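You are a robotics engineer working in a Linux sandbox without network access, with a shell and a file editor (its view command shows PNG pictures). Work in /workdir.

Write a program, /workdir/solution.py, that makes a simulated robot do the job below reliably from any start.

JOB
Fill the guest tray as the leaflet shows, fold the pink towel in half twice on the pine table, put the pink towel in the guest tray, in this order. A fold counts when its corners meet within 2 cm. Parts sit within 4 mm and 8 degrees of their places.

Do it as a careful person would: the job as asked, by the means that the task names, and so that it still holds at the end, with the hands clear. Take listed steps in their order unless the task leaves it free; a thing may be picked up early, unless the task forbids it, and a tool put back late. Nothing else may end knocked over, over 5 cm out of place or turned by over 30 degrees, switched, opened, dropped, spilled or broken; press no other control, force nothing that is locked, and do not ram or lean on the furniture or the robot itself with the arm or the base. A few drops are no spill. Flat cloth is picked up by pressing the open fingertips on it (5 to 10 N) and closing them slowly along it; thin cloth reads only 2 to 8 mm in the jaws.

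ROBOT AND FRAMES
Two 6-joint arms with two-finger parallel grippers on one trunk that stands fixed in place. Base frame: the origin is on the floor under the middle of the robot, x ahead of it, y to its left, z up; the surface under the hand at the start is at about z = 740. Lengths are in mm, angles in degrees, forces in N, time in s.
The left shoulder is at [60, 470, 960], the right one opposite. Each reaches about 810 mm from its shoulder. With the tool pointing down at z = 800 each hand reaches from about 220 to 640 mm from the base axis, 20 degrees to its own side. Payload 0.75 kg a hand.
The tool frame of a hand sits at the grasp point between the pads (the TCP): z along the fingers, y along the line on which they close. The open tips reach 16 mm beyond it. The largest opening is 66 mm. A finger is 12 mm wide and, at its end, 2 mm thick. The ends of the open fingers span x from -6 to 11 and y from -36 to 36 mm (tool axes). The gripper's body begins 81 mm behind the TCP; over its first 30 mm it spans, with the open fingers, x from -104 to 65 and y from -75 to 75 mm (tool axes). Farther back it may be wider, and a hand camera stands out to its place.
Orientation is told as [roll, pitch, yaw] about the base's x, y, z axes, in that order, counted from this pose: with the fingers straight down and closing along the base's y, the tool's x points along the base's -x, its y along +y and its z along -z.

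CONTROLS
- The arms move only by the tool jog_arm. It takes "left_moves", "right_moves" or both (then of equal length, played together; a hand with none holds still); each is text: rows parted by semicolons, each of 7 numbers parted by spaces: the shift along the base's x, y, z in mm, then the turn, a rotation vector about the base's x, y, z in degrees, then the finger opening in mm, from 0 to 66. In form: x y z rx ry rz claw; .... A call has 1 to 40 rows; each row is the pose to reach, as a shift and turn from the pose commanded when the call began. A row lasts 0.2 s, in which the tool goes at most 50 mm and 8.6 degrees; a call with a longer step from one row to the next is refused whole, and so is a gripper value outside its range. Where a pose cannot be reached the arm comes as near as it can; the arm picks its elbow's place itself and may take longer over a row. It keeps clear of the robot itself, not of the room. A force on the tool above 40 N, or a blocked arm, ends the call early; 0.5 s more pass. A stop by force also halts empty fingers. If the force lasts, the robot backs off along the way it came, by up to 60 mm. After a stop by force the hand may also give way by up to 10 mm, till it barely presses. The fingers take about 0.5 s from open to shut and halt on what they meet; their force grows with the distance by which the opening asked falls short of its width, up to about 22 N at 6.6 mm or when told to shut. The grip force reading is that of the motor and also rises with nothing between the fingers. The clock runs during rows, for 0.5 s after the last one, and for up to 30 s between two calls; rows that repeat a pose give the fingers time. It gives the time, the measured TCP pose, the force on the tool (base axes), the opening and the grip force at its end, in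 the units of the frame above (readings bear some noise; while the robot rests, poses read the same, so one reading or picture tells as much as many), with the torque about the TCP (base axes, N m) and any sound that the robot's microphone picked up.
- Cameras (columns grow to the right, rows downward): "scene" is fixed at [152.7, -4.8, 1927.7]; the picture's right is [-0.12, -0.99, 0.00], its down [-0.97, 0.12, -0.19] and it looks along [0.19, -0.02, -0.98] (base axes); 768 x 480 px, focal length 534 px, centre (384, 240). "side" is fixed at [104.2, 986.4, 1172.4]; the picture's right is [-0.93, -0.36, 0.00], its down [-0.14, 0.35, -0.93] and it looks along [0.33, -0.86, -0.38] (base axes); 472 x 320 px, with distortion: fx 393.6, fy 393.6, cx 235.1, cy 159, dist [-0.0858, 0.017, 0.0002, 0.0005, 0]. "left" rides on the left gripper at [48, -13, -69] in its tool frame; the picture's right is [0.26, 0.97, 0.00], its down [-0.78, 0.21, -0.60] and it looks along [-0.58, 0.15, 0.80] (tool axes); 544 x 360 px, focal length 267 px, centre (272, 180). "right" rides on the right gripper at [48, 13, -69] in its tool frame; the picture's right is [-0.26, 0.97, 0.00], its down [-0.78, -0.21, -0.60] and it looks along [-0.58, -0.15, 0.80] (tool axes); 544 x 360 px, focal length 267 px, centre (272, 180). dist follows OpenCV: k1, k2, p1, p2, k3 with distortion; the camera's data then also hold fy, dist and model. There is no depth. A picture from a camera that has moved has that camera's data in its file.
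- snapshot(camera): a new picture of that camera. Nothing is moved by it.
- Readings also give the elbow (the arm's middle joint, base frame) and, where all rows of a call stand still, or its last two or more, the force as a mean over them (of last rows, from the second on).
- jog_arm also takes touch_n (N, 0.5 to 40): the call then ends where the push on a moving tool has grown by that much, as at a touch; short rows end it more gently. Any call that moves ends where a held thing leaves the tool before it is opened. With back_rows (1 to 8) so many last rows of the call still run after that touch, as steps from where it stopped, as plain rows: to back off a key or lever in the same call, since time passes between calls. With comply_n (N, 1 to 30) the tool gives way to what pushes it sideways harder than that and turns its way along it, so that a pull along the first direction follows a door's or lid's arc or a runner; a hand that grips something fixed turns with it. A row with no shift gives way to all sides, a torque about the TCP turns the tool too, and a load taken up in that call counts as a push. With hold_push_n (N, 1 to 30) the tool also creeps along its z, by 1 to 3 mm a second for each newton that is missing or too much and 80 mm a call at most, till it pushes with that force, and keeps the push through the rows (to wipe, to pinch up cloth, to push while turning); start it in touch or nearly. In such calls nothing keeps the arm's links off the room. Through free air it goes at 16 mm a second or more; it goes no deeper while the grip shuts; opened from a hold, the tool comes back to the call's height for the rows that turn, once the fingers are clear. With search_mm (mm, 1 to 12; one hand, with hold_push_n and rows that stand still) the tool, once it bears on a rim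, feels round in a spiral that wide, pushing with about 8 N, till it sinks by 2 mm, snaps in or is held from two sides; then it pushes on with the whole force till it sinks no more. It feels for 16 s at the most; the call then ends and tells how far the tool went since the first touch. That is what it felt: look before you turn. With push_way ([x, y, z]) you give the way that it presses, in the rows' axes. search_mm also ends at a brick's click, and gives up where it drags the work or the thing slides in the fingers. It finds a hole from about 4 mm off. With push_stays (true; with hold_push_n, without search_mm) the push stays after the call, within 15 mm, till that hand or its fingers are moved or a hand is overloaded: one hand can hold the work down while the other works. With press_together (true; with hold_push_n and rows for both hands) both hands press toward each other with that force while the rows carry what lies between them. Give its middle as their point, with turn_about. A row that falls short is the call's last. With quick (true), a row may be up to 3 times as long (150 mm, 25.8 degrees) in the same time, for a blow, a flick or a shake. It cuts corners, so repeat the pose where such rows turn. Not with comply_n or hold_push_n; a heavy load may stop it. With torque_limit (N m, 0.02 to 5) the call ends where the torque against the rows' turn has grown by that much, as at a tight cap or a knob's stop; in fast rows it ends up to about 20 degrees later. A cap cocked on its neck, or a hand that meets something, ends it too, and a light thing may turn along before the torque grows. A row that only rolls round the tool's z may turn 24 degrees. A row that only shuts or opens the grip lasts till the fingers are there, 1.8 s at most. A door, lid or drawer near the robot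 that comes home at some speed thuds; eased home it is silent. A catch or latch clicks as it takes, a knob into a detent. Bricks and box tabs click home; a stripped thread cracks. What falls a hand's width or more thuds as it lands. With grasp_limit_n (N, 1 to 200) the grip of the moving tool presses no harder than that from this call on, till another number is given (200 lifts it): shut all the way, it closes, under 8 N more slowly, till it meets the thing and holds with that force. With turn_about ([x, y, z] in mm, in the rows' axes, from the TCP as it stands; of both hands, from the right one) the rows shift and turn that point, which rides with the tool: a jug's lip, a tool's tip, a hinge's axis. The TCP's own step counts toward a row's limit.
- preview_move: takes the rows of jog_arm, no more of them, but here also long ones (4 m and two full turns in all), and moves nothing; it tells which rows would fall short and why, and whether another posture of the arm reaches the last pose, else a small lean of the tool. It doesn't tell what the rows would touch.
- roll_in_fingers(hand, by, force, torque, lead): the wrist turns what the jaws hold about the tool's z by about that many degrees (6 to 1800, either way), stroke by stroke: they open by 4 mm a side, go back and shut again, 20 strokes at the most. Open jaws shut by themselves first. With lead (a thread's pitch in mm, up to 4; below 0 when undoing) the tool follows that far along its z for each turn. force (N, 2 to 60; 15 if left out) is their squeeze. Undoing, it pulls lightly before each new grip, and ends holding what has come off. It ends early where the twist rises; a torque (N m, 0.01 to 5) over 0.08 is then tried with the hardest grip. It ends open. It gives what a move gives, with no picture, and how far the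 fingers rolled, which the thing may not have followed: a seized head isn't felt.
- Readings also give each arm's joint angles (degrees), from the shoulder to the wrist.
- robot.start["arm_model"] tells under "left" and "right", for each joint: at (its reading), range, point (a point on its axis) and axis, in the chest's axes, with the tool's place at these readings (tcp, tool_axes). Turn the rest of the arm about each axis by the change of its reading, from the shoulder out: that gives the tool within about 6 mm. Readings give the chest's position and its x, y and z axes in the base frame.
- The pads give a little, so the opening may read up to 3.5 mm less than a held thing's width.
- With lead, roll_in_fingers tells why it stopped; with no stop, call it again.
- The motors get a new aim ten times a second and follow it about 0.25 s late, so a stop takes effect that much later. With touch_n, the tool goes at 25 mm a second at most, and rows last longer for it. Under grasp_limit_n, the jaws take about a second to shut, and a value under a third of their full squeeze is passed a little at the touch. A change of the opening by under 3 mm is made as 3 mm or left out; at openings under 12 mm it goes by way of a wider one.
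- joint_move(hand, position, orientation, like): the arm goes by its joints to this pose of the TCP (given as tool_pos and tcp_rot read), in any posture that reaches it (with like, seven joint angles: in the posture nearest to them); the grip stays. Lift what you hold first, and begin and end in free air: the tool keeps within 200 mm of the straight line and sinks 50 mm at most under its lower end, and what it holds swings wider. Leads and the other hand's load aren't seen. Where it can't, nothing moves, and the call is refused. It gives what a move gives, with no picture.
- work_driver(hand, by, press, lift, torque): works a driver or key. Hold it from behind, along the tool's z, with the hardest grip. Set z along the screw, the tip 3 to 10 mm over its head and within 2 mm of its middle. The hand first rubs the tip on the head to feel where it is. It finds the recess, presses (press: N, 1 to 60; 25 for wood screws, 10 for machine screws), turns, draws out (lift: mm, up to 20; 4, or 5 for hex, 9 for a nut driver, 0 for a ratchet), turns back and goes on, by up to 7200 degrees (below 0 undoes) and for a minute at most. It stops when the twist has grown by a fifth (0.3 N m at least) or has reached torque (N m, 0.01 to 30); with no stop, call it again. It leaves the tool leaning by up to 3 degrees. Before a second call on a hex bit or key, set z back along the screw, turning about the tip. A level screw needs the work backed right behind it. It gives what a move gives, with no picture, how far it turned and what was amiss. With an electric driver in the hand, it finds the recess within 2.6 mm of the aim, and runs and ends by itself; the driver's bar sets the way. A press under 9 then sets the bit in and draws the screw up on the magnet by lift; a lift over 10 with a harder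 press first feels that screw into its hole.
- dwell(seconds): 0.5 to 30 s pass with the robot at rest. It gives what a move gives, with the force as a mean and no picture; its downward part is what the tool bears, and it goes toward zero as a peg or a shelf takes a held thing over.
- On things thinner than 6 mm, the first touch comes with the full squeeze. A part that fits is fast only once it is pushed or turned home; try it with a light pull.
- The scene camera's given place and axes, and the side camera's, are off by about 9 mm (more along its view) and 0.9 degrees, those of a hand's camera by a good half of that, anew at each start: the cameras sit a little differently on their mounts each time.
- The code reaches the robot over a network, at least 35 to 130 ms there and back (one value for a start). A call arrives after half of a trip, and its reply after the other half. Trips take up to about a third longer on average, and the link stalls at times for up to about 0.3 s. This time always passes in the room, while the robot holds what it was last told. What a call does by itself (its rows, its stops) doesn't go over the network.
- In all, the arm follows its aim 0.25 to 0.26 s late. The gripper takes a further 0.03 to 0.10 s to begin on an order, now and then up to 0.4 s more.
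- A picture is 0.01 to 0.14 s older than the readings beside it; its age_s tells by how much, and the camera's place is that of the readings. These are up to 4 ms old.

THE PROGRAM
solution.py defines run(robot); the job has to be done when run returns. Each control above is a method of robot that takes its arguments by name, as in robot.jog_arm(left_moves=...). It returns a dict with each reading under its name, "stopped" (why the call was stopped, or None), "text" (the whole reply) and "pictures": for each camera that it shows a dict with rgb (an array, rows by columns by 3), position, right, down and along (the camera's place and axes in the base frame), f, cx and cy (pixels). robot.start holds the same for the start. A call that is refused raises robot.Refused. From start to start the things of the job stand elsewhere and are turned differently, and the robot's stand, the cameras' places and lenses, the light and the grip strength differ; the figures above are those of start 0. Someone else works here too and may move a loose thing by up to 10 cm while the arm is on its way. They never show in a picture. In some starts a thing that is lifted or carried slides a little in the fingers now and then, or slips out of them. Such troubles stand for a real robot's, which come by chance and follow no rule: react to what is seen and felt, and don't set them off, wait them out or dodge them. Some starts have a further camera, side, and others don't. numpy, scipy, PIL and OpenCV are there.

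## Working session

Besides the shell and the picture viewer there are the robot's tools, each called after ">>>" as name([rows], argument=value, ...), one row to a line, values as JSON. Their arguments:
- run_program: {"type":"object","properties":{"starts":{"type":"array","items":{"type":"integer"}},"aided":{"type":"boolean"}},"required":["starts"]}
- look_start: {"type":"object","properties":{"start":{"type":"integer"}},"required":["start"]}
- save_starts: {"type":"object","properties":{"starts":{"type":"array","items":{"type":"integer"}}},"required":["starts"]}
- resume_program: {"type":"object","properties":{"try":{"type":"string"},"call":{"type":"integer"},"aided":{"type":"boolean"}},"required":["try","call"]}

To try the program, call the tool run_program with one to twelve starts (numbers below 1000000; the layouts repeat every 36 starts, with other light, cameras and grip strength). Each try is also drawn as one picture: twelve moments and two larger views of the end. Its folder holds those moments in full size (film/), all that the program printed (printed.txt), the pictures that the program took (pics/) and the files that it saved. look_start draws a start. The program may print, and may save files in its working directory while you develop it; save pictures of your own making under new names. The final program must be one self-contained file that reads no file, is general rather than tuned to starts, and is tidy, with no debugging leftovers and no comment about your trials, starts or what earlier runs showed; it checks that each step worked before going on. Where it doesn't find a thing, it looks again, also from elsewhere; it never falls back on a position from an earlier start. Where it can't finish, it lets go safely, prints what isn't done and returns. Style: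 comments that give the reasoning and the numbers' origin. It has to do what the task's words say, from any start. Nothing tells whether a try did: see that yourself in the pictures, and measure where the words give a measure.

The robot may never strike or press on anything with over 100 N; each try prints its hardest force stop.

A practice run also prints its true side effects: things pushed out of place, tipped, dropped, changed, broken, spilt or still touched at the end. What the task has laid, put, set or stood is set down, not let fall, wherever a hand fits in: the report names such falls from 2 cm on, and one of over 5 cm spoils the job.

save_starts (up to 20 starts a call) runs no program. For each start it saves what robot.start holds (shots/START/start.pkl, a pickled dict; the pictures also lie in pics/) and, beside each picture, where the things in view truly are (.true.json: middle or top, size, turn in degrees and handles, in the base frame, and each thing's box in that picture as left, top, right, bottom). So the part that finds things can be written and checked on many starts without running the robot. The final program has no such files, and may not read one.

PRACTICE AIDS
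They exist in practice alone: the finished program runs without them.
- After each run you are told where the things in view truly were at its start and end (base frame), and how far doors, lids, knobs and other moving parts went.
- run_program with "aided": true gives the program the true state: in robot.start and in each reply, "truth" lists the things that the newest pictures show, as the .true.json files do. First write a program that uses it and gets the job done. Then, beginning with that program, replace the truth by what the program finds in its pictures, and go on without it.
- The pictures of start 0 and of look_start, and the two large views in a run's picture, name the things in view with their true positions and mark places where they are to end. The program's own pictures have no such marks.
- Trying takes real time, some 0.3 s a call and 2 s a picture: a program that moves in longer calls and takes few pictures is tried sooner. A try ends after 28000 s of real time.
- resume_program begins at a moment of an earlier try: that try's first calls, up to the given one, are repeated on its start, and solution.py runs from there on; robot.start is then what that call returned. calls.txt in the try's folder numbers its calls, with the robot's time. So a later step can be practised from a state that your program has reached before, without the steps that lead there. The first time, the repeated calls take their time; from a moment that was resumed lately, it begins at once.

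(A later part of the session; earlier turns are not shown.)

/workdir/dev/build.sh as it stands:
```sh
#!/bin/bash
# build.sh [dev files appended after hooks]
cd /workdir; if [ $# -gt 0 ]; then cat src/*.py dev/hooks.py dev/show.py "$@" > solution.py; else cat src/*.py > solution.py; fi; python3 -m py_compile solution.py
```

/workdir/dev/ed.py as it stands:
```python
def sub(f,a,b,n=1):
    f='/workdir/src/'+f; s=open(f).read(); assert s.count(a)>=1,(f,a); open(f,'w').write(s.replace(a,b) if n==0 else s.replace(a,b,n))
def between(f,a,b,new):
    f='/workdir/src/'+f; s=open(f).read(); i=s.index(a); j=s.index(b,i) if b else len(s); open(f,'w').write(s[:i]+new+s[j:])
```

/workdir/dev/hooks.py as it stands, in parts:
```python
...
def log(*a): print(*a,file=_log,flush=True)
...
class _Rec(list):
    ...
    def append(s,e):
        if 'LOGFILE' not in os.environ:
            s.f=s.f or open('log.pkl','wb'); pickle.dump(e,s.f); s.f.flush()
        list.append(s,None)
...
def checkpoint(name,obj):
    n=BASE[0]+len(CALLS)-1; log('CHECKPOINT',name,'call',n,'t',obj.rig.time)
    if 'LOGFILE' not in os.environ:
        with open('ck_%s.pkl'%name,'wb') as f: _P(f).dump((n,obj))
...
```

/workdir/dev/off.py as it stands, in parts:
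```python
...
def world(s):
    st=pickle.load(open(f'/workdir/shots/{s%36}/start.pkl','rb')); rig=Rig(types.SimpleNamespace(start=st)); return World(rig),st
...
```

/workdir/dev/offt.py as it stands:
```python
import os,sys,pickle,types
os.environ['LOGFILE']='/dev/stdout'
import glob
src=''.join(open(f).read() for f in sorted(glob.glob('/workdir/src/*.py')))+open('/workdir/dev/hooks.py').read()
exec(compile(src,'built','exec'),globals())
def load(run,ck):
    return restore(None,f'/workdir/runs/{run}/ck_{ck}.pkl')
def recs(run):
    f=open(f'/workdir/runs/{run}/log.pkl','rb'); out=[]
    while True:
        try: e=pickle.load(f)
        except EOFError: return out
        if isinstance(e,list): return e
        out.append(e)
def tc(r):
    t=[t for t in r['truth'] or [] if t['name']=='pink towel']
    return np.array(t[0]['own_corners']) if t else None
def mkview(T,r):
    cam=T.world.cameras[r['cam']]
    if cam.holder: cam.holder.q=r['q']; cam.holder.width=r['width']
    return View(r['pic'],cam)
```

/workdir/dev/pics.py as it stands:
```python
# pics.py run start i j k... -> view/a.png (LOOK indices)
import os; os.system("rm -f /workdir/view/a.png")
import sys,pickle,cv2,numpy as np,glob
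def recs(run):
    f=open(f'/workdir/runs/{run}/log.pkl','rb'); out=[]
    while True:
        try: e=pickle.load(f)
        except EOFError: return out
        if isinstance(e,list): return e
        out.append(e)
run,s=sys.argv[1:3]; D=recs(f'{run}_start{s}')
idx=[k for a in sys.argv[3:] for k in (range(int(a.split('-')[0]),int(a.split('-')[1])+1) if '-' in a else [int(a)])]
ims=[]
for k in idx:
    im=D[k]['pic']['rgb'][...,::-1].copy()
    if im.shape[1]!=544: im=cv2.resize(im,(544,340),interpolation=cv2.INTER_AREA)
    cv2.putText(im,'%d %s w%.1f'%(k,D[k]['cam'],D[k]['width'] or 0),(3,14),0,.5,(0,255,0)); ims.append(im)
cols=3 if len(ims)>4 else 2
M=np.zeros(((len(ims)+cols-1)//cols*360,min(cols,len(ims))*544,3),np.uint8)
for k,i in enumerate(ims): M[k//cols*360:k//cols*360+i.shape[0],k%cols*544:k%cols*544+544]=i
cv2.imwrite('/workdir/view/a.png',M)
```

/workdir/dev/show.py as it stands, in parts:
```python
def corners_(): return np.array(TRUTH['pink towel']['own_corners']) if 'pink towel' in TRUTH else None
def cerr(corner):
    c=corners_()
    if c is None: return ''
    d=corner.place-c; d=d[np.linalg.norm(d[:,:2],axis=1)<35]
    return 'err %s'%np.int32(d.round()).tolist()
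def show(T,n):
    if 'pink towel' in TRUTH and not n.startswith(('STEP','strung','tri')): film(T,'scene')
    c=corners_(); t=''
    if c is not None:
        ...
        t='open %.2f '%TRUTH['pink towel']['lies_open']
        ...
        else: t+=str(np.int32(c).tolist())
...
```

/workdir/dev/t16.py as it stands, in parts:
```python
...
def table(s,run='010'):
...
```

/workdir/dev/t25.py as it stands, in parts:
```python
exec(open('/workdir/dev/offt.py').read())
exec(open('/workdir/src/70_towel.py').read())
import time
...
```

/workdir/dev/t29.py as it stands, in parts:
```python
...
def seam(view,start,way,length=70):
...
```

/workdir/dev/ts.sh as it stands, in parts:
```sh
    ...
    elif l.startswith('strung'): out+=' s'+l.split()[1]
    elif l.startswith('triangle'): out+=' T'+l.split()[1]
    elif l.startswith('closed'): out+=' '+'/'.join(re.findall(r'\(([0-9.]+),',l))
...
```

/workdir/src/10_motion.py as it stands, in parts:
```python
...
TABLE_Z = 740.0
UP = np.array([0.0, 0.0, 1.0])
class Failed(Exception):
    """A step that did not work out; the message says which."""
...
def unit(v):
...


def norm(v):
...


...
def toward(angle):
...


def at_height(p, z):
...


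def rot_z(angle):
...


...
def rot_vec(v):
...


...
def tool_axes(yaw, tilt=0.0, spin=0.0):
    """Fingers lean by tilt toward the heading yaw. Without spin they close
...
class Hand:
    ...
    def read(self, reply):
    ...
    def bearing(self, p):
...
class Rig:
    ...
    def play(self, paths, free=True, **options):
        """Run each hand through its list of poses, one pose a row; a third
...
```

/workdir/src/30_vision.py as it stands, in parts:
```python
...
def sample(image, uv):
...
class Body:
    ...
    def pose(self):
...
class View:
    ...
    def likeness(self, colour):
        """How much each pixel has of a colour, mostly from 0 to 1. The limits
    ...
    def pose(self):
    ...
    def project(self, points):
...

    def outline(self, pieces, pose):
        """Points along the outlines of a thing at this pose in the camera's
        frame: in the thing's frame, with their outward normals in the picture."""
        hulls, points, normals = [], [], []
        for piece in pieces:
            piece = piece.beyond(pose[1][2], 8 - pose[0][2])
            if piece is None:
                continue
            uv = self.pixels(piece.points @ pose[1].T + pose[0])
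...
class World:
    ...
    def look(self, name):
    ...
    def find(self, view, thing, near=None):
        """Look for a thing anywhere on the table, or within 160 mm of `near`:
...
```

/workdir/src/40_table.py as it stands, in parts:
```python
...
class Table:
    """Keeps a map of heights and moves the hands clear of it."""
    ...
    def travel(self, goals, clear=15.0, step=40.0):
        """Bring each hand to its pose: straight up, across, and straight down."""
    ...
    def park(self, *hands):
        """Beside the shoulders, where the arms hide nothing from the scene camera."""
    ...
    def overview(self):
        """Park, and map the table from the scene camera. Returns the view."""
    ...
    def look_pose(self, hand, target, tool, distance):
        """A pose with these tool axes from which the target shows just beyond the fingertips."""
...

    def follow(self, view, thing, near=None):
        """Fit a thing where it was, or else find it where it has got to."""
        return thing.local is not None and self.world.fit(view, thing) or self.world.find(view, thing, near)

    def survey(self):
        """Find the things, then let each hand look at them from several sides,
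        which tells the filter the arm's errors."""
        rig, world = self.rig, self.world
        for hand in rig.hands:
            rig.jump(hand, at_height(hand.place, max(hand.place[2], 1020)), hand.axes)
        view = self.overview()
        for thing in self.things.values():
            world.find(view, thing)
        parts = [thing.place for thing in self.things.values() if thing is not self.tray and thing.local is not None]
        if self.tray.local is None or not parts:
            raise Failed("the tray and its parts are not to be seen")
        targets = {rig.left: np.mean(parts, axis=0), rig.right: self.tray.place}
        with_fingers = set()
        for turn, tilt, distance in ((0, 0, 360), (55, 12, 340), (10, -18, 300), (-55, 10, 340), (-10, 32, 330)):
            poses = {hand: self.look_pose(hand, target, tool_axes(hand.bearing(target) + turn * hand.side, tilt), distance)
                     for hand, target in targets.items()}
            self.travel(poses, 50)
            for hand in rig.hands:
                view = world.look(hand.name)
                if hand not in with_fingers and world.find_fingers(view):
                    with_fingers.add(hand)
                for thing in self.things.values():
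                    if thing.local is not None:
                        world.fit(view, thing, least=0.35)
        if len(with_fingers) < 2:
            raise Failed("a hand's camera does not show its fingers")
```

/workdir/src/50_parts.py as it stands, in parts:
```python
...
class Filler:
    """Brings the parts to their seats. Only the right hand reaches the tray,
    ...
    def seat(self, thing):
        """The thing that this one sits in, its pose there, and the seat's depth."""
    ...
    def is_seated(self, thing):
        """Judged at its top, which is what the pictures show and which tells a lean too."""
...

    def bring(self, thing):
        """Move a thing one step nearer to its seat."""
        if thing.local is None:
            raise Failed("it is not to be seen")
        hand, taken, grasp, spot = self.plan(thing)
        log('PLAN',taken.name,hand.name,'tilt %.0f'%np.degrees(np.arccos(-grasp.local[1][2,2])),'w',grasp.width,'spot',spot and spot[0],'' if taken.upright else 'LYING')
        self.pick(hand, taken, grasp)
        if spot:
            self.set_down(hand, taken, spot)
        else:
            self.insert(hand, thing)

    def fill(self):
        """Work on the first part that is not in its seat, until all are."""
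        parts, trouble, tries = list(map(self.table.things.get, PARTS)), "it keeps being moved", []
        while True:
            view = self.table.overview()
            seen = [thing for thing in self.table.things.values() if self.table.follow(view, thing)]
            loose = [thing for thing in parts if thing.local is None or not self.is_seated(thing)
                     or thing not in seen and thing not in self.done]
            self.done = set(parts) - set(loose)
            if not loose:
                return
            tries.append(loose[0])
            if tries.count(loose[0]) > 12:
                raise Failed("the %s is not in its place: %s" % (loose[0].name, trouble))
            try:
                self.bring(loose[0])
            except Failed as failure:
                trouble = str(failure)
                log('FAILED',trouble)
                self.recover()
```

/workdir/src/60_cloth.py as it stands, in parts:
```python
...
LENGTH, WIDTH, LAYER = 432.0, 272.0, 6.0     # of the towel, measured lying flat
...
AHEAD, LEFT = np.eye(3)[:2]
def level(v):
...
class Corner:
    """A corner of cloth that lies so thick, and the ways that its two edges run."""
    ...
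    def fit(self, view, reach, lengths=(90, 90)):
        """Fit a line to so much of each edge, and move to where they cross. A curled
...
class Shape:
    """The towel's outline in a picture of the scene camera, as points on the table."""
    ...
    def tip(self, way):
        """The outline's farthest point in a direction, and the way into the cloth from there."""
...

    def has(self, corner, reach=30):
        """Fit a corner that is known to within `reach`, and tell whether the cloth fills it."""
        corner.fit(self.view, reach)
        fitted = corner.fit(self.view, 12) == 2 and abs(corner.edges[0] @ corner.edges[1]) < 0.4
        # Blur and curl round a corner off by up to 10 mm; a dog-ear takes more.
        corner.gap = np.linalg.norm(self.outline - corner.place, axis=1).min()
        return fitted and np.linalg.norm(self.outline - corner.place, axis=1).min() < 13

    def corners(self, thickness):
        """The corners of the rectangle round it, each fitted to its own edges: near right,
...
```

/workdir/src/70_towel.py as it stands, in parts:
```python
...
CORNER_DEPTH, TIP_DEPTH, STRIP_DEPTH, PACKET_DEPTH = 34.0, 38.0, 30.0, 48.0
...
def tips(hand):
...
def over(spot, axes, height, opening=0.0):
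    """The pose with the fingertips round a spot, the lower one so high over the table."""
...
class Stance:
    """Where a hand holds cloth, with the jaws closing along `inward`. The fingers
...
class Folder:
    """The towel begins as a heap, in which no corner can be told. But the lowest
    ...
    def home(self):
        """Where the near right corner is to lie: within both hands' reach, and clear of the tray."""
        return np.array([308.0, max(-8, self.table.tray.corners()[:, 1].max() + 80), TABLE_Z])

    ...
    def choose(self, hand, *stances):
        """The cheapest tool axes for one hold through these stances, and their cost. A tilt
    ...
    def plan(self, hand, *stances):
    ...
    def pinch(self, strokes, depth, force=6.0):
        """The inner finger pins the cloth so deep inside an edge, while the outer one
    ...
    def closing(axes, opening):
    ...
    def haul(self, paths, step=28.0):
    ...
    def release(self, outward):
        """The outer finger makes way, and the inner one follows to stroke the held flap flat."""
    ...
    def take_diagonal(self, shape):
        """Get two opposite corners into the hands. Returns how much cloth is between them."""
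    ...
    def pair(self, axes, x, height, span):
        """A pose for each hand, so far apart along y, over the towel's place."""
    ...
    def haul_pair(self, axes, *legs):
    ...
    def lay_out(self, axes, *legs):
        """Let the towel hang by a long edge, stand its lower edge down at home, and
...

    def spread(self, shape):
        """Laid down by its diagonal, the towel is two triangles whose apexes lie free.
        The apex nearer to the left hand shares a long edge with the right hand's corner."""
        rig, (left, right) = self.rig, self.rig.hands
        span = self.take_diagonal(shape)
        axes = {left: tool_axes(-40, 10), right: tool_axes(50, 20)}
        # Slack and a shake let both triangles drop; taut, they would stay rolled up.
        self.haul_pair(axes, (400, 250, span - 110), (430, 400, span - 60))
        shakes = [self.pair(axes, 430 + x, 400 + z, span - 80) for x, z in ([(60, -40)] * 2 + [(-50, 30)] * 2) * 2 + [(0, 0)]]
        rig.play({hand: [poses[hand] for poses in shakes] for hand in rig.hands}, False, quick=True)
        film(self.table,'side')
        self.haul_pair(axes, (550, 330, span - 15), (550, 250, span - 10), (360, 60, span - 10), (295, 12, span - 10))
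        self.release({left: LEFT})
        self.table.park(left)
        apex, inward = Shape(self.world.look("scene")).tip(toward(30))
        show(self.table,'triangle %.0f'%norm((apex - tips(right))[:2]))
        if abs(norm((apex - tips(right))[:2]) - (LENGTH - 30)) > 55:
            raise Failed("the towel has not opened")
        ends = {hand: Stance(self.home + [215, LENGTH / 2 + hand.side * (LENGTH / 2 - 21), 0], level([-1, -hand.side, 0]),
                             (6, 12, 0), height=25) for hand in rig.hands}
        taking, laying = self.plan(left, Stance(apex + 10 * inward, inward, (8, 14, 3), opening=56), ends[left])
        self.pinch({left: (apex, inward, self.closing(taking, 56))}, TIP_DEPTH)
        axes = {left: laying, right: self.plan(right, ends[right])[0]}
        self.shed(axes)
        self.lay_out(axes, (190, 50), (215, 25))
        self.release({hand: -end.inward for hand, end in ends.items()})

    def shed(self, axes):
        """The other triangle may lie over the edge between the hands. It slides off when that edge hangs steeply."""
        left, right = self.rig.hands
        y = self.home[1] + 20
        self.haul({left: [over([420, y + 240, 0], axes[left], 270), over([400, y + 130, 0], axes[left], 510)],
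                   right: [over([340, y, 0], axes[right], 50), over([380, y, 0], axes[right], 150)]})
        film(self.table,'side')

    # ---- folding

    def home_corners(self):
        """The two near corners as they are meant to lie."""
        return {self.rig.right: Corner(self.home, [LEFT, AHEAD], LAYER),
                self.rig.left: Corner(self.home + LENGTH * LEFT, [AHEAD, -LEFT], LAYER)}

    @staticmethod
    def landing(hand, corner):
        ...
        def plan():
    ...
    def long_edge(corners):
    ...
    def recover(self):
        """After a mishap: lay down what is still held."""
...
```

```bash
cd /workdir; python3 dev/pics.py 030 16 65-67; sed -n 175,490p src/30_vision.py
```

```text
            order = cv2.convexHull(uv.astype(np.float32), returnPoints=False)[:, 0]
            hulls.append(uv[order].astype(np.float32))
            a, b = order, np.roll(order, -1)
            keep = ~(piece.cut[a] & piece.cut[b])
            a, b = a[keep], b[keep]
            lengths = np.linalg.norm(uv[b] - uv[a], axis=1)
            ends = np.cumsum(lengths)
            along = np.arange(0.5, lengths.sum() - 0.1, np.clip(lengths.sum() / 70, 1.5, 7))
            k = np.searchsorted(ends, along)
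            t = (1 - (ends[k] - along) / lengths[k])[:, None]
            near, far = (piece.points[end[k]] @ pose[1][2:].T + pose[0][2] for end in (a, b))
            t = t * near / (t * near + (1 - t) * far)    # evenly spaced in the picture
            points.append(piece.points[a[k]] * (1 - t) + piece.points[b[k]] * t)
            normals.append(unit(uv[b[k]] - uv[a[k]])[:, ::-1] * [1, -1])
        if not points:
            return np.zeros((0, 3)), np.zeros((0, 2))
        points, normals = np.vstack(points), np.vstack(normals)
        if len(pieces) == len(POCKETS) + 1:
            # The tray's walls hide the edges of its pockets from a low eye.
            eye = -pose[1].T @ pose[0]
            rim = points + (eye - points) * (TRAY_HEIGHT - BOARD_Z) / (eye[2] - BOARD_Z)
            shown = (np.abs(points[:, 2] - BOARD_Z) > 0.01) | (np.abs(rim - BOARD[0])[:, :2] < BOARD[1]).all(1)
        else:
            outside = self.pixels(points @ pose[1].T + pose[0]) + normals
            shown = np.array([all(cv2.pointPolygonTest(hull, tuple(p), False) < 0 for hull in hulls)
                              for p in outside], bool)
        return points[shown], normals[shown]


# --------------------------------------------------------------------------
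# What the robot believes: its own errors and the things' poses
# --------------------------------------------------------------------------

# Spreads (three shifts in mm, three turns in degrees) of a thing that has just been found or put down.
STANDING = (60, 60, 0.3, 0.2, 0.2, 15)
# The share of each joint's error that changes with the posture, in degrees, and the way it takes to change.
SAG, SAG_WAY = 0.15, 200.0
SHIFT = (7, 7, 4, 0, 0, 0)


class World:
    """A Kalman filter over the joints' offsets, the cameras' mounts and the
    things' poses. Each outline that is fitted to a picture improves them all,
    so the arms' errors of several degrees are learnt as the work goes on."""

    def __init__(self, rig):
        self.rig = rig
        start = rig.robot.start["pictures"]
        self.cameras = {"scene": Body("scene", given_pose(start["scene"]))}
        self.told_mounts = {hand: relative(hand.tool(hand.q), given_pose(start[hand.name])) for hand in rig.hands}
        self.cameras.update({hand.name: Body(hand.name, mount, hand) for hand, mount in self.told_mounts.items()})
        self.things = {name: Body(name) for name in SHAPES}
        self.fingers = {hand: Body("fingers", (np.zeros(3), np.eye(3)), hand) for hand in rig.hands}
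        blocks = [*self.cameras.values(), *self.things.values(), *self.fingers.values(),
                  *itertools.product(rig.hands, ("offset", "sag", "shift")), "swell"]
        self.block = {key: slice(6 * k, 6 * k + 6) for k, key in enumerate(blocks)}
        self.cov = np.zeros((6 * len(blocks),) * 2)
        # The errors' sizes are those that the robot's description gives.
        for camera in self.cameras.values():
            camera.wood = None
            self.doubt(camera, (6, 4, 7, 0.4, 0.4, 0.4) if camera.holder else (9, 9, 16, 0.8, 0.8, 0.8))
        for hand in rig.hands:
            self.doubt((hand, "offset"), (0.6, 0.6, 0.8, 2, 2, 2))
            self.doubt((hand, "sag"), (SAG,) * 6)
            self.doubt((hand, "shift"), SHIFT)
        self.sag = {hand: np.zeros(6) for hand in rig.hands}
        self.last_seen_from = {hand: hand.place for hand in rig.hands}

    def doubt(self, key, spread):
        """Forget what was known about a block, but for its mean."""
        k = self.block[key]
        self.cov[k], self.cov[:, k] = 0, 0
        self.cov[k, k] = np.diag(np.square(spread))

    def loosen(self, things, spread):
        """Allow for some things having been nudged as one."""
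        together = np.zeros((len(self.cov), 6))
        for thing in things:
            together[self.block[thing]] = np.eye(6)
            together[self.block[thing]][:3, 3:] = np.radians(np.cross(np.eye(3), thing.place - things[0].place)).T
        self.cov += together @ np.diag(np.square(spread)) @ together.T

    def look(self, name):
        return self.take_in(name, self.rig.robot.snapshot(camera=name)["pictures"][name])

    def take_in(self, name, picture):
        hand = self.cameras[name].holder
        if hand:
            # The camera's pose is told more finely, and later, than the tool's.
            p, axes = compose(given_pose(picture), inverse(self.told_mounts[hand]))
            q = hand.joints(p + hand.shift, axes, hand.q)
            if q is not None and np.abs(q - hand.q).max() < 1:
                hand.q = q
        view = View(picture, self.cameras[name])
        if hand:
            place = view.carrier()[0]
            kept = 0.98 * np.exp(-norm(place - self.last_seen_from[hand]) / SAG_WAY)
            self.last_seen_from[hand] = place
            k = self.block[hand, "sag"]
            self.cov[k] *= kept
            self.cov[:, k] *= kept
            self.cov[k, k] += (1 - kept ** 2) * SAG ** 2 * np.eye(6)
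            hand.zero = hand.zero - (1 - kept) * self.sag[hand]
            self.sag[hand] = kept * self.sag[hand]
            self.fingers[hand].pieces = finger_pair(hand.width)
        return view

    def seen_pose(self, view, thing, d=None):
        """A thing's pose in the camera's frame, with the belief changed by d."""
        d = np.zeros(len(self.cov)) if d is None else d
        eye, pose = view.camera.nudged(d[self.block[view.camera]]), thing.nudged(d[self.block[thing]])
        if thing.holder is not view.hand:
            if view.hand:
                offset, sag, shift = (d[self.block[view.hand, kind]] for kind in ("offset", "sag", "shift"))
                eye = compose(view.carrier(offset + sag), eye)
                eye = eye[0] + shift[:3], eye[1]
            if thing.holder:
                pose = compose(thing.holder.pose(), pose)
        return relative(eye, pose)

    def hidden(self, view, thing):
        """The pixels where the robot or another thing may cover this one."""
        cover = np.zeros(view.size[::-1], np.uint8)
        if thing.name != "fingers":
            cover |= cv2.morphologyEx(np.uint8(view.likeness("robot")), cv2.MORPH_OPEN, np.ones((3, 3)))
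        if thing.name == "guest tray":
            cover |= view.likeness("pink") > 0.5
        depth = norm(self.seen_pose(view, thing)[0])
        for other in [*self.things.values(), self.fingers.get(view.hand)]:
            if other is None or other is thing or other.local is None or other.name == "guest tray":
                continue
            p, axes = self.seen_pose(view, other)
            if thing.name == "guest tray" or other.holder or norm(p) < depth:
                for points in [piece.points for piece in other.pieces] if other.solid is None else [other.solid]:
                    seen = points @ axes.T + p
                    if seen[:, 2].min() > 8:
                        cv2.fillConvexPoly(cover, cv2.convexHull(np.int32(view.pixels(seen).round())), 1)
        return grown(cover, 4 if view.hand else 2)

    def match(self, view, thing, span, hidden=None):
        """Slide the thing's outline over the picture by up to `span` pixels.
        Returns the best contrast across it, and that shift."""
        pose = self.seen_pose(view, thing)
        points, normals = view.outline(thing.pieces, pose)
        uv = view.pixels(points @ pose[1].T + pose[0])
        shown = view.within(uv)
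        if hidden is not None:
            shown &= sample(np.float32(hidden), uv) < 0.5
        if shown.sum() < 10:
            return 0.0, np.zeros(2)
        uv, normals = uv[shown], normals[shown]
        image, best = view.likeness(thing.pieces[0].colour), np.zeros(2)
        for step, reach in ((max(1.0, span / 12), span), (0.5, max(1.0, span / 12))):
            line = np.arange(-reach, reach + 0.01, step)
            shifts = best + np.stack(np.meshgrid(line, line), -1).reshape(-1, 2)
            at, across = uv + shifts[:, None], normals * max(1.5, step)
            scores = np.clip(sample(image, at - across) - sample(image, at + across), -0.5, 0.7).mean(1)
            best = shifts[scores.argmax()]
        return scores.max(), best

    def fit(self, view, thing, share=0.55, least=0.2):
        """Fit the thing's outline to the picture's edges. The belief is updated
        only if edges lie along `share` of what is not hidden and `least` of
        the whole, and the change is plausible. Returns whether it was."""
        # Blur and the colour's limits shift a whole outline in or out, so its size tells little.
        self.doubt("swell", (0.5, 0, 0, 0, 0, 0))
        keys = ["swell", view.camera, thing] + [key for key in self.block if isinstance(key, tuple) and key[0] is view.hand]
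        free = np.concatenate([np.arange(len(self.cov))[self.block[key]] for key in keys])
        free = free[np.diag(self.cov)[free] > 0]
        prior = self.cov[np.ix_(free, free)]
        image, hidden = view.likeness(thing.pieces[0].colour), self.hidden(view, thing)
        d = np.zeros(len(self.cov))
        for round_, reach in enumerate((7, 5, 4, 3, 2.5, 2.5)):
            pose = self.seen_pose(view, thing, d)
            points, normals = view.outline(thing.pieces, pose)
            seen = points @ pose[1].T + pose[0]
            uv = view.pixels(seen) + d[free[0]] * normals
            shown, whole = view.within(uv), len(uv)
            if shown.sum() < 12:
                return False
            points, normals, seen, uv = points[shown], normals[shown], seen[shown], uv[shown]
            slopes = [np.ones(len(uv))]
            for k in free[1:]:
                p, axes = self.seen_pose(view, thing, d + 0.01 * (np.arange(len(d)) == k))
                slopes.append(((view.pixels(points @ axes.T + p) - view.pixels(seen)) * normals).sum(1) / 0.01)
            slopes = np.array(slopes).T
            shift = np.zeros(2)
            if round_ == 0:
                spread = np.sqrt(np.einsum("ij,jk,ik->i", slopes, prior, slopes).max())
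                shift = self.match(view, thing, np.clip(3 * spread, 3, 48 if view.hand else 10), hidden)[1]
            offsets, found = nearest_edges(image, uv + shift, normals, reach if view.hand else 0.6 * reach)
            if view.hand:    # in the scene's coarse picture, shadows lie too close to the edges
                offsets += view.sharpen(uv + shift + offsets[:, None] * normals, normals)
            offsets += normals @ shift
            column, row = np.clip(uv + shift, 0, view.size - 1).round().astype(int).T
            shown = ~hidden[row, column] & view.within(uv + shift)
            found &= shown
            if found.sum() < 12:
                return False
            # An edge is good to 0.4 px and a shape to 0.2 mm; neighbours err alike, so 20 count at most.
            noise = np.hypot(0.4, 0.2 * view.f / seen[:, 2])
            misfit = offsets - normals @ shift
            for _ in range(3):
                weights = found / (1 + (misfit / (noise * reach / 2)) ** 2) / noise ** 2 / max(1, found.sum() / 20)
                information = slopes.T @ (weights[:, None] * slopes)
                step = np.linalg.solve(information + np.linalg.inv(prior),
                                       slopes.T @ (weights * (offsets + slopes @ d[free])))
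                misfit = offsets - slopes @ (step - d[free])
            d[free] = step
        good = found & (np.abs(misfit) < 2.5 * noise)
        pull = np.linalg.solve(prior, d[free])
        self.last = dict(uv=uv, normals=normals, offsets=offsets, good=good, shown=shown, chi=pull @ d[free], misfit=misfit, points=points, swell=d[free[0]])
        if good.sum() < max(12, share * shown.sum(), min(least * whole, 45)) or pull @ d[free] > 45:
            return False
        link = self.cov[:, free].copy()
        self.cov -= link @ np.linalg.solve(np.eye(len(free)) + information @ prior, information) @ link.T
        self.cov = (self.cov + self.cov.T) / 2
        self.correct(link @ pull)
        return True

    def correct(self, d):
        for key, k in self.block.items():
            if isinstance(key, tuple):
                hand, kind = key
                if kind == "shift":
                    hand.shift, hand.shoulder = hand.shift + d[k][:3], hand.shoulder + d[k][:3]
                else:
                    hand.zero = hand.zero + d[k]
                if kind == "sag":
                    self.sag[hand] = self.sag[hand] + d[k]
            elif isinstance(key, Body) and key.local is not None:
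                key.local = key.nudged(d[k])

    def find_fingers(self, view):
        """The first fit of the fingers, which tells where their camera sits.
        It may be 20 mm off along its view, which makes them a quarter larger."""
        camera, fingers = view.camera, self.fingers[view.hand]
        p, axes = camera.local
        trials = []
        for depth in range(-21, 22, 3):
            camera.local = (p + depth * axes[:, 2], axes)
            for span in (48, 8):
                score, shift = self.match(view, fingers, span)
                # A shift in the picture is mostly one of the camera across its view.
                away = (TIP * UP - camera.local[0]) @ axes[:, 2]
                camera.local = (camera.local[0] - axes[:, :2] @ shift * away / view.f, axes)
            trials.append((score, camera.local))
        camera.local = max(trials, key=lambda trial: trial[0])[1]
        if self.fit(view, fingers, 0.75):
            return True
        camera.local = (p, axes)
        return False

    def footing(self, place):
        """The height at which a thing would stand here, and the spread of its pose."""
        tray = self.things["guest tray"]
        if tray.local is not None and (np.abs(relative(tray.local, (place, DOWN))[0][:2]) < TRAY_HALF).all():
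            return TABLE_Z + 8, (60, 60, 4, 3, 3, 15)
        return TABLE_Z, STANDING

    def find(self, view, thing, near=None):
        """Look for a thing anywhere on the table, or within 160 mm of `near`:
        try its outline at each patch of its colour. Returns whether it is there."""
        tray = thing.name == "guest tray"
        top = thing.solid[:, 2].max()
        # Of the turns that look alike, the one nearest to the last is kept, since a grasp may be planned on it.
        last = 0 if thing.local is None or not thing.upright else thing.yaw
        if top < 30:
            stances = [rot_z(yaw) for yaw in (range(-45, 46, 3) if tray else last + np.arange(-90, 90, 10))]
        else:    # a round thing that has been in a hand may have toppled
            stances = [rot_z(last)] + [rot_z(yaw) @ rot_y(90) for yaw in range(0, 360 * thing.handled, 12)]
        before, trials = (thing.local, thing.holder, self.cov.copy()), []
        thing.holder = None
        for blob in blobs(view.likeness("brown" if tray else thing.pieces[0].colour) > 0.5, 15):
            middle = np.argwhere(blob).mean(0)[::-1]
            z, spread = (TABLE_Z, STANDING) if tray else self.footing(view.hit(middle, TABLE_Z + 0.8 * top))
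            place = at_height(view.hit(middle, z + 0.8 * top), z)
            if not (150 < place[0] < 900 and abs(place[1]) < 800) or near is not None and norm(place - near) > 160:
                continue
            corners = view.project(np.vstack([piece.points for piece in thing.pieces]) + place)
            size = blob.sum() / cv2.contourArea(cv2.convexHull(np.float32(corners)))
            # The leaflet and the walls have white patches too, but no wood round them.
            around = grown(blob, 7) & ~grown(blob, 3) & ~(view.likeness("robot") > 0)
            wooden = np.max([view.likeness(colour) for colour in ("wood", "brown", "pink")], 0)[around].sum() > 0.5 * around.sum()
            if not 0.15 < size < 2.5 or near is None and not wooden:
                continue
            for axes in stances:
                head = 0.8 * top * axes[:, 2]
                height = z + head[2] - (thing.solid @ axes[2]).min()
                thing.local = (view.hit(middle, height) - head, axes)
                score, shift = self.match(view, thing, np.clip(0.5 * np.sqrt(blob.sum()), 4, 40))
                trials.append((score * (1 if axes[2, 2] > 0.5 else 0.9), (view.hit(middle + shift, height) - head, axes), spread))
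        for score, thing.local, spread in sorted(trials, key=lambda trial: -trial[0])[:2]:
            self.doubt(thing, spread)
            if score > 0.2 and self.fit(view, thing, least=0.45):
                return True
        thing.local, thing.holder, self.cov = before
        return False


def nearest_edges(image, uv, normals, reach):
    """Along each normal, the offset of the steepest fall within `reach`
    pixels, to a fraction of a pixel, and whether there is a clear one."""
    line = np.arange(-reach - 1, reach + 1.01, 0.5)
    profile = sample(image, uv[:, None] + line[:, None] * normals[:, None])
    fall, line = profile[:, :-3] - profile[:, 3:], (line[:-3] + line[3:]) / 2
    rows = np.arange(len(uv))
    k = np.clip((fall * np.exp(-0.5 * (line / reach) ** 2)).argmax(1), 1, len(line) - 2)
    for _ in range(2):
        k = np.clip(k + (fall[rows, k + 1] > fall[rows, k]) - (fall[rows, k - 1] > fall[rows, k]), 1, len(line) - 2)
    a, b, c = (fall[rows, k + i] for i in (-1, 0, 1))
    offsets = line[k] + 0.5 * np.clip((a - c) / (2 * np.minimum(a - 2 * b + c, -1e-6)), -1, 1)
    return offsets, (b > 0.08) & (b >= a) & (b >= c)
```

View /workdir/view/a.png

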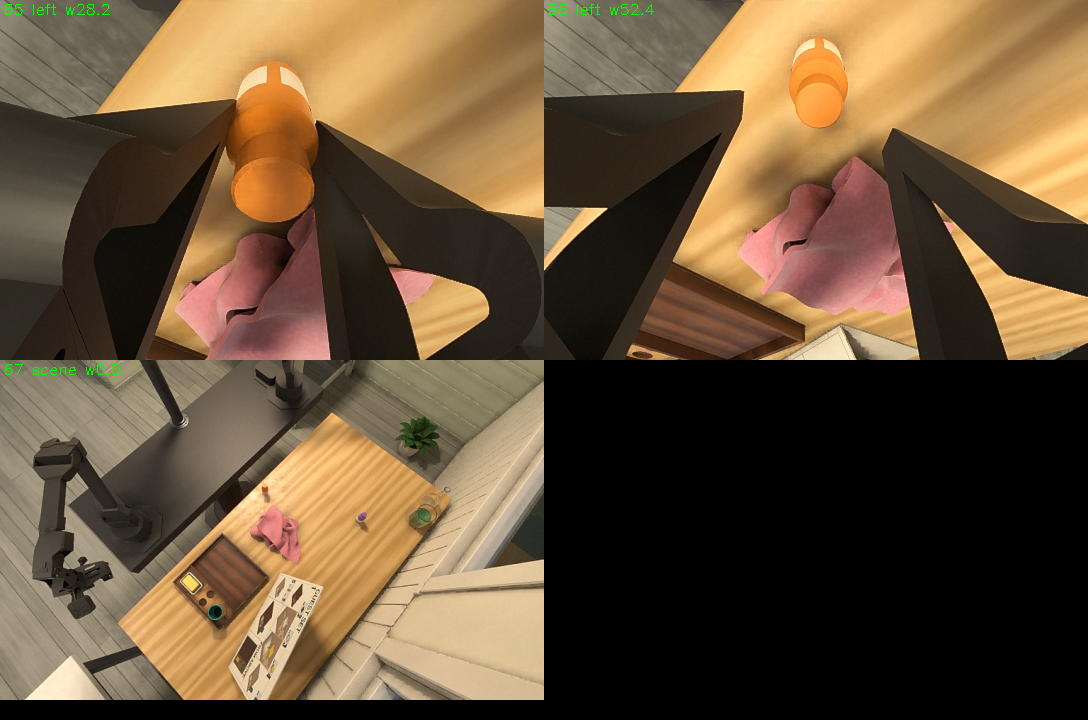

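```bash
cd /workdir; cp -r src dev/src_0130; cat > /tmp/e.py <<'EOF'
exec(open('/workdir/dev/ed.py').read())
# ---- fill: look again
sub('30_vision.py','''    def outline(self, pieces, pose):''','''    def shows(self, thing):
        """Whether a thing's colour fills the place where it is believed to be."""
        p, axes = thing.pose()
        uv = self.project(np.vstack([piece.points for piece in thing.pieces]) @ axes.T + p)
        inside = cv2.fillConvexPoly(np.zeros(self.size[::-1], np.uint8), cv2.convexHull(np.int32(uv.round())), 1) > 0
        return inside.any() and self.likeness(thing.pieces[0].colour)[inside].mean() > 0.35

    def outline(self, pieces, pose):''')
between('40_table.py','    def follow(','    def survey(','''    def follow(self, view, thing, near=None):
        """Fit a thing where it was, or else find it where it has got to. To the
        scene camera a bottle is 14 px wide, so its colour in the old place will do."""
        if thing.local is not None and (self.world.fit(view, thing) or not view.hand and view.shows(thing)):
            return True
        return self.world.find(view, thing, near)

    def search(self, thing):
        """Look for a thing with the hands' cameras: where it was, then all over the table."""
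        spots = [np.array([x, y, TABLE_Z]) for y in range(-500, 501, 250) for x in (400, 640)]
        if thing.local is not None:
            spots = [thing.place] + sorted(spots, key=lambda spot: norm(spot - thing.place))
        for spot in spots:
            hand = self.rig.left if spot[1] > 0 else self.rig.right
            self.park(*(other for other in self.rig.hands if other is not hand))
            self.travel({hand: self.look_pose(hand, spot, tool_axes(hand.bearing(spot), 10), 340)}, 50)
            if self.follow(self.world.look(hand.name), thing):
                return
        raise Failed("the %s is not to be seen" % thing.name)

''')
sub('50_parts.py','''    def bring(self, thing):
        """Move a thing one step nearer to its seat."""
        if thing.local is None:
            raise Failed("it is not to be seen")
''','''    def bring(self, thing, seen):
        """Move a thing one step nearer to its seat."""
        if not (seen and thing.upright):
            self.table.search(thing)
            if self.is_seated(thing):
                self.done.add(thing)
                return
''')
sub('50_parts.py','self.bring(loose[0])','self.bring(loose[0], loose[0] in seen)')
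sub('40_table.py','''        parts = [thing.place for thing in self.things.values() if thing is not self.tray and thing.local is not None]
        if self.tray.local is None or not parts:
            raise Failed("the tray and its parts are not to be seen")
''','''        for thing in (self.tray, self.things["tumbler"]):
            if thing.local is None:
                self.search(thing)
        parts = [thing.place for thing in self.things.values() if thing is not self.tray and thing.local is not None]
''')
# ---- cloth
sub('60_cloth.py','''    def has(self, corner, reach=30):''','''    def seam(self, start, way):
        """How plainly the edge of one layer on another runs on from here, about that way."""
        shade, plainest = np.log(self.view.planes[1]), 0.0
        for turn in range(-20, 21, 2):
            line = start + 1.5 * LAYER * UP + np.arange(16, 86, 2)[:, None, None] * (rot_z(turn) @ way)
            profile = np.median(sample(shade, self.view.project(line + np.arange(-12, 13)[:, None] * (rot_z(turn + 90) @ way))), axis=0)
            plainest = max(plainest, np.abs(profile[4:-4] - (profile[:-8] + profile[8:]) / 2).max())
        return plainest

    def uppermost(self, apexes):
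        """Of two overlapping triangles, the upper one's edge runs on from the notch
        between their apexes. Returns the keys of those that may be on top."""
        ends = np.array(list(apexes.values()))
        i, j = sorted(np.linalg.norm(self.outline - end, axis=1).argmin() for end in ends)
        arc = self.outline[i:j + 1] if j - i < len(self.outline) / 2 else np.vstack([self.outline[j:], self.outline[:i]])
        depths = np.abs(np.cross(arc - ends[0], unit(ends[1] - ends[0]))[:, 2])
        if not 100 < norm(ends[1] - ends[0]) < 300 or depths.max() < 10:
            return list(apexes)
        notch = arc[depths.argmax()]
        log('  seams',[round(1000*self.seam(notch, unit(notch - a))) for a in apexes.values()])
        return [max(apexes, key=lambda key: self.seam(notch, unit(notch - apexes[key])))]

    def has(self, corner, reach=30):''')
sub('70_towel.py','return np.array([308.0,','return np.array([335.0,')
between('70_towel.py','    def spread(self','    # ---- folding','''    def lay_triangles(self, span):
        """Laid down by its diagonal, the towel is two triangles, one partly on the other. Returns
        the upper one's apex, and the hand whose corner shares a short edge with that."""
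        rig, (left, right) = self.rig, self.rig.hands
        axes = {left: tool_axes(-40, 10), right: tool_axes(50, 20)}
        for _ in range(3):
            # Slack and a shake let both triangles drop; taut, they would stay rolled up.
            self.haul_pair(axes, (420, 250, span - 110), (410, 400, span - 60))
            shakes = [self.pair(axes, 410 + x, 400 + z, span - 80) for x, z in ([(60, -40)] * 2 + [(-50, 30)] * 2) * 2 + [(0, 0)]]
            rig.play({hand: [poses[hand] for poses in shakes] for hand in rig.hands}, False, quick=True)
            self.haul_pair(axes, (330, 330, span - 15), (330, 250, span - 10), (490, 75, span - 10), (530, 35, span - 10))
            shape = Shape(self.world.look("scene"))
            apexes = {hand: shape.tip(toward(180 - 35 * hand.side))[0] for hand in rig.hands}
            show(self.table,'triangle')
            for hand in shape.uppermost(apexes):
                edges = np.array([at_height(tips(other), TABLE_Z) - apexes[hand] for other in (hand, self.partner(hand))])
                apex = Corner(apexes[hand], unit(edges), LAYER)
                ok=shape.has(apex,20)
                log('  apex',hand.name,np.int32(np.linalg.norm(edges, axis=1)),ok,round(apex.gap),cerr(apex))
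                if ok and (np.abs(np.linalg.norm(edges, axis=1) - [WIDTH - 35, LENGTH - 40]) < 60).all():
                    return apex, hand
        raise Failed("the towel has not opened")

    def partner(self, hand):
        return self.rig.right if hand is self.rig.left else self.rig.left

    def spread(self, shape):
        """Get a long edge into the hands, and lay the towel out by it."""
        apex, taker = self.lay_triangles(self.take_diagonal(shape))
        keeper = self.partner(taker)
        ends = {hand: Stance(self.home + [185, LENGTH / 2 + hand.side * (LENGTH / 2 - 21), 0], level([-1, -hand.side, 0]),
                             (6, 12, 0), -1, height=25) for hand in self.rig.hands}
        taking, laying = self.plan(taker, Stance(apex.place + 10 * apex.inward, apex.inward, (8, 14, 3), opening=56), ends[taker])
        self.haul({taker: [over(tips(taker), taker.axes, 12)]})
        self.release({taker: taker.side * LEFT})
        self.pinch({taker: (apex.place, apex.inward, self.closing(taking, 56))}, TIP_DEPTH)
        self.lay_out({taker: laying, keeper: self.plan(keeper, ends[keeper])[0]}, (165, 60), (185, 25))
        self.release({hand: -end.inward for hand, end in ends.items()})

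''')
EOF
python3 /tmp/e.py
cat > dev/exp16.py <<'EOF'
import random
RND=random.Random(os.getcwd())
# depth, opening, aside (None = along the bisector)
VAR={'A':(34,50,None),'R1':(60,40,None),'R2':(50,36,None),'R3':(68,52,None),'E':(48,64,None),'S1':(30,44,22),'S2':(50,38,22),'S3':(40,56,14)}
def near_truth():
    c=corners_(); o=np.argsort(c[:,0])[:2]; o=o[np.argsort(c[o,1])]
    return [(k,level(unit(c[k-1]-c[k])+unit(c[(k+1)%4]-c[k]))) for k in o]
def pinch_trials(F,n):
    rig=F.rig; names=list(VAR); RND.shuffle(names)
    for name in (names*3)[:n]:
        depth,W,aside=VAR[name]; c=corners_(); N=dict(zip((rig.right,rig.left),near_truth())); S={}; A={}; E={}
        if np.linalg.norm(c[N[rig.left][0]]-c[N[rig.right][0]])<380 or c[:,0].min()<268: log('TRIAL out of shape'); return
        try:
            for h,(k,u) in N.items():
                e=at_height(c[k],740)
                if aside: e=e+aside*(rot_z(-45*h.side)@u); u=rot_z(45*h.side)@u
                a=F.plan(h,Stance(e+(depth-W/2)*u,u,(6 if depth<W else 2,),opening=W))[0]; A[h]=lambda l,a=a,u=u: rot_vec(l*np.cross(u,UP))@a
                S[h]=(e,u,F.closing(a,W))
            F.pinch(S,depth); t0={h:S[h][0]+depth*S[h][1] for h in N}
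            F.haul({h:[over(t0[h]+[30,-4*h.side,0],A[h](10),140)] for h in N},25); w={h:h.width for h in N}
            d1={h:(corners_()[k]-tips(h))@h.axes for h,(k,u) in N.items()}
            back=10 if depth<W else 0
            F.haul({h:[over(t0[h]-back*S[h][1]+[x,0,0],A[h](10),z) for x,z in ((25,40),(4,16),(0,7))] for h in N},14); t={h:tips(h) for h in N}
            F.release({h:-S[h][1] for h in N}); c2=corners_()
            for h,(k,u) in N.items(): log('TRIAL',name,h.name,'z0',int(c[k][2]-740),'w',w[h],'in',np.int32(d1[h].round()).tolist(),'out',round((t[h]-c2[k])[0]),round((c2[k]-t[h])[1]*h.side),round(c2[k][2]-740))
        except Failed as e:
            log('TRIAL',name,'failed',e,[h.width for h in rig.hands]); F.centre=corners_().mean(0); F.recover()
@guarded
def run(robot):
    T=Table(robot); T.side='side' in robot.start['pictures']
    T.survey(); Filler(T).fill(); checkpoint('filled',T); log('FILLED',T.rig.time); F=Folder(T); t0=T.rig.time; tried=0
    for F.rounds in range(9):
        shape=Shape(T.overview()); F.centre=shape.outline.mean(0); corners=shape.corners(LAYER)
        show(T,'STEP folds %d area %.2f %s'%(0,shape.area/LENGTH/WIDTH,[c and round(c.gap) for c in corners]))
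        try:
            if not tried and shape.area>.75*LENGTH*WIDTH and F.long_edge({0:corners[0],1:corners[3]}):
                tried=True; checkpoint('flat',F); pinch_trials(F,8); continue
            if T.rig.time>t0+330: break
            F.spread(shape)
        except Failed as e: log('FAILED',e); F.recover()
EOF
dev/build.sh dev/exp16.py; sed -i "s/    elif l.startswith('triangle'): out+=' T'+l.split()\[1\]/    elif l.startswith('triangle'): out+=' T'\n    elif l.startswith('apex'): out+=l.split()[1][0]+re.search(r'\\\\[.*?\\\\] ./,l).group()/" dev/ts.sh; sed -i "s#\\\\\] ./,l)#\\\\] .',l)#" dev/ts.sh; grep -n apex dev/ts.sh
cat > dev/t30.py <<'EOF'
exec(open('/workdir/dev/offt.py').read())
import io,contextlib
for run in ('030_start15','030_start19'):
    F=load(run,'flat'); L,R=F.rig.hands; print(F.home)
    for h,spots in ((L,[(300,330),(330,330),(350,300),(320,360)]),(R,[(300,100),(330,110),(350,130),(360,150),(330,160)])):
        for sp in spots:
            res=[]
            for a in (-10,15,35):
                u=toward(-a*h.side); end=Stance(F.home + [185, LENGTH / 2 + h.side * (LENGTH / 2 - 21), 0], level([-1, -h.side, 0]),(6, 12, 0), -1, height=25)
                res.append(round(min(999,F.choose(h,Stance(np.array([*sp,740.])+10*u,u,(8,14,3),opening=56),end)[0])))
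            print(h.name,sp,res)
    T=F.table; D=recs(run); v=mkview(T,D[-1] if D[-1]['cam']=='scene' else [d for d in D if d['cam']=='scene'][-1]); print([(t.name,v.shows(t)) for t in T.things.values()])
EOF
python3 dev/t30.py
```

```text
[335.  -8. 740.]
left (300, 330) [6, 8, 9]
left (330, 330) [5, 7, 8]
left (350, 300) [2, 5, 6]
left (320, 360) [6, 8, 9]
right (300, 100) [27, 28, 29]
right (330, 110) [27, 28, 33]
right (350, 130) [29, 33, 999]
right (360, 150) [34, 46, 999]
right (330, 160) [33, 42, 999]
[('guest tray', np.False_), ('soap dish', np.False_), ('guest soap', np.True_), ('tumbler', np.True_), ('guest shampoo', np.True_), ('guest lotion', np.True_)]
[335.  -8. 740.]
left (300, 330) [5, 7, 8]
left (330, 330) [4, 6, 7]
left (350, 300) [2, 4, 5]
left (320, 360) [5, 8, 8]
right (300, 100) [26, 27, 28]
right (330, 110) [26, 27, 31]
right (350, 130) [27, 32, 999]
right (360, 150) [33, 43, 999]
right (330, 160) [32, 39, 999]
[('guest tray', np.False_), ('soap dish', np.False_), ('guest soap', np.True_), ('tumbler', np.True_), ('guest shampoo', np.True_), ('guest lotion', np.True_)]sed: -e expression #1, char 185: unknown option to 's'
```

```bash
cd /workdir; sed -i 's/apex.inward, (8, 14, 3), opening=56)/apex.inward, (8, 14, 20, 3), opening=56)/' src/70_towel.py; cat > dev/ts.py <<'EOF'
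import sys,re
r=sys.argv[1]
import glob
starts=sys.argv[2:] or sorted((d.split('start')[1] for d in glob.glob(f'/workdir/runs/{r}_start*')),key=int)
for s in starts:
    out='== %s'%s; on=False
    for l in open(f'/workdir/runs/{r}_start{s}/log.txt'):
        l=l.strip()
        if l.startswith(('FILLED','RESUMED')): on=True; out+=' filled %.0f'%float(l.split()[1])
        if l.startswith('Traceback'): out+=' CRASH'
        if l.startswith('FAILED'): out+=' !'+l[7:45]
        if not on: continue
        if l.startswith('LOOK'): n=l.split()[1]
        elif l.startswith('STEP'):
            m=re.search(r'(pairs|stack).*?\] ?(max \d+)? ?(?=\[[0-9.]+, [0-9.]+\]$)',l)
            out+='\n#%s f%s a%s %s'%(n,l.split()[2],l.split()[4],re.search(r'\[.*?\]',l).group().replace('None','-').replace(' ',''))+(' '+m.group().replace(' ','') if m else '')
        elif l.startswith('strung'): out+=' s'+l.split()[1]
        elif l.startswith('triangle'): out+=' T'
        elif l.startswith('apex'): out+=l.split()[1][0]+re.search(r'\[.*?\] .',l).group().replace('] ',']')
        elif l.startswith('closed'): out+=' '+'/'.join(re.findall(r'\(([0-9.]+),',l))
        elif l.startswith('variant'): out+=' v'+l.split()[1]
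        elif l.startswith('TRIAL'): out+='t'
        elif l.startswith('STOP'): out+=' STOP'
        elif l.startswith('half'): out+=' half'+''.join(x[0] for x in re.findall('True|False',l))
        elif l.startswith('inspect'): out+=' i'+l.split()[2]
        elif l.startswith('NOTE'): out+=' '+l[5:]
        elif l.startswith('DONE'): out+='\nDONE '+l[5:].replace(', ',',')
    print(out)
EOF
rm dev/ts.sh; dev/build.sh dev/exp16.py
```

```text
(no output)
```

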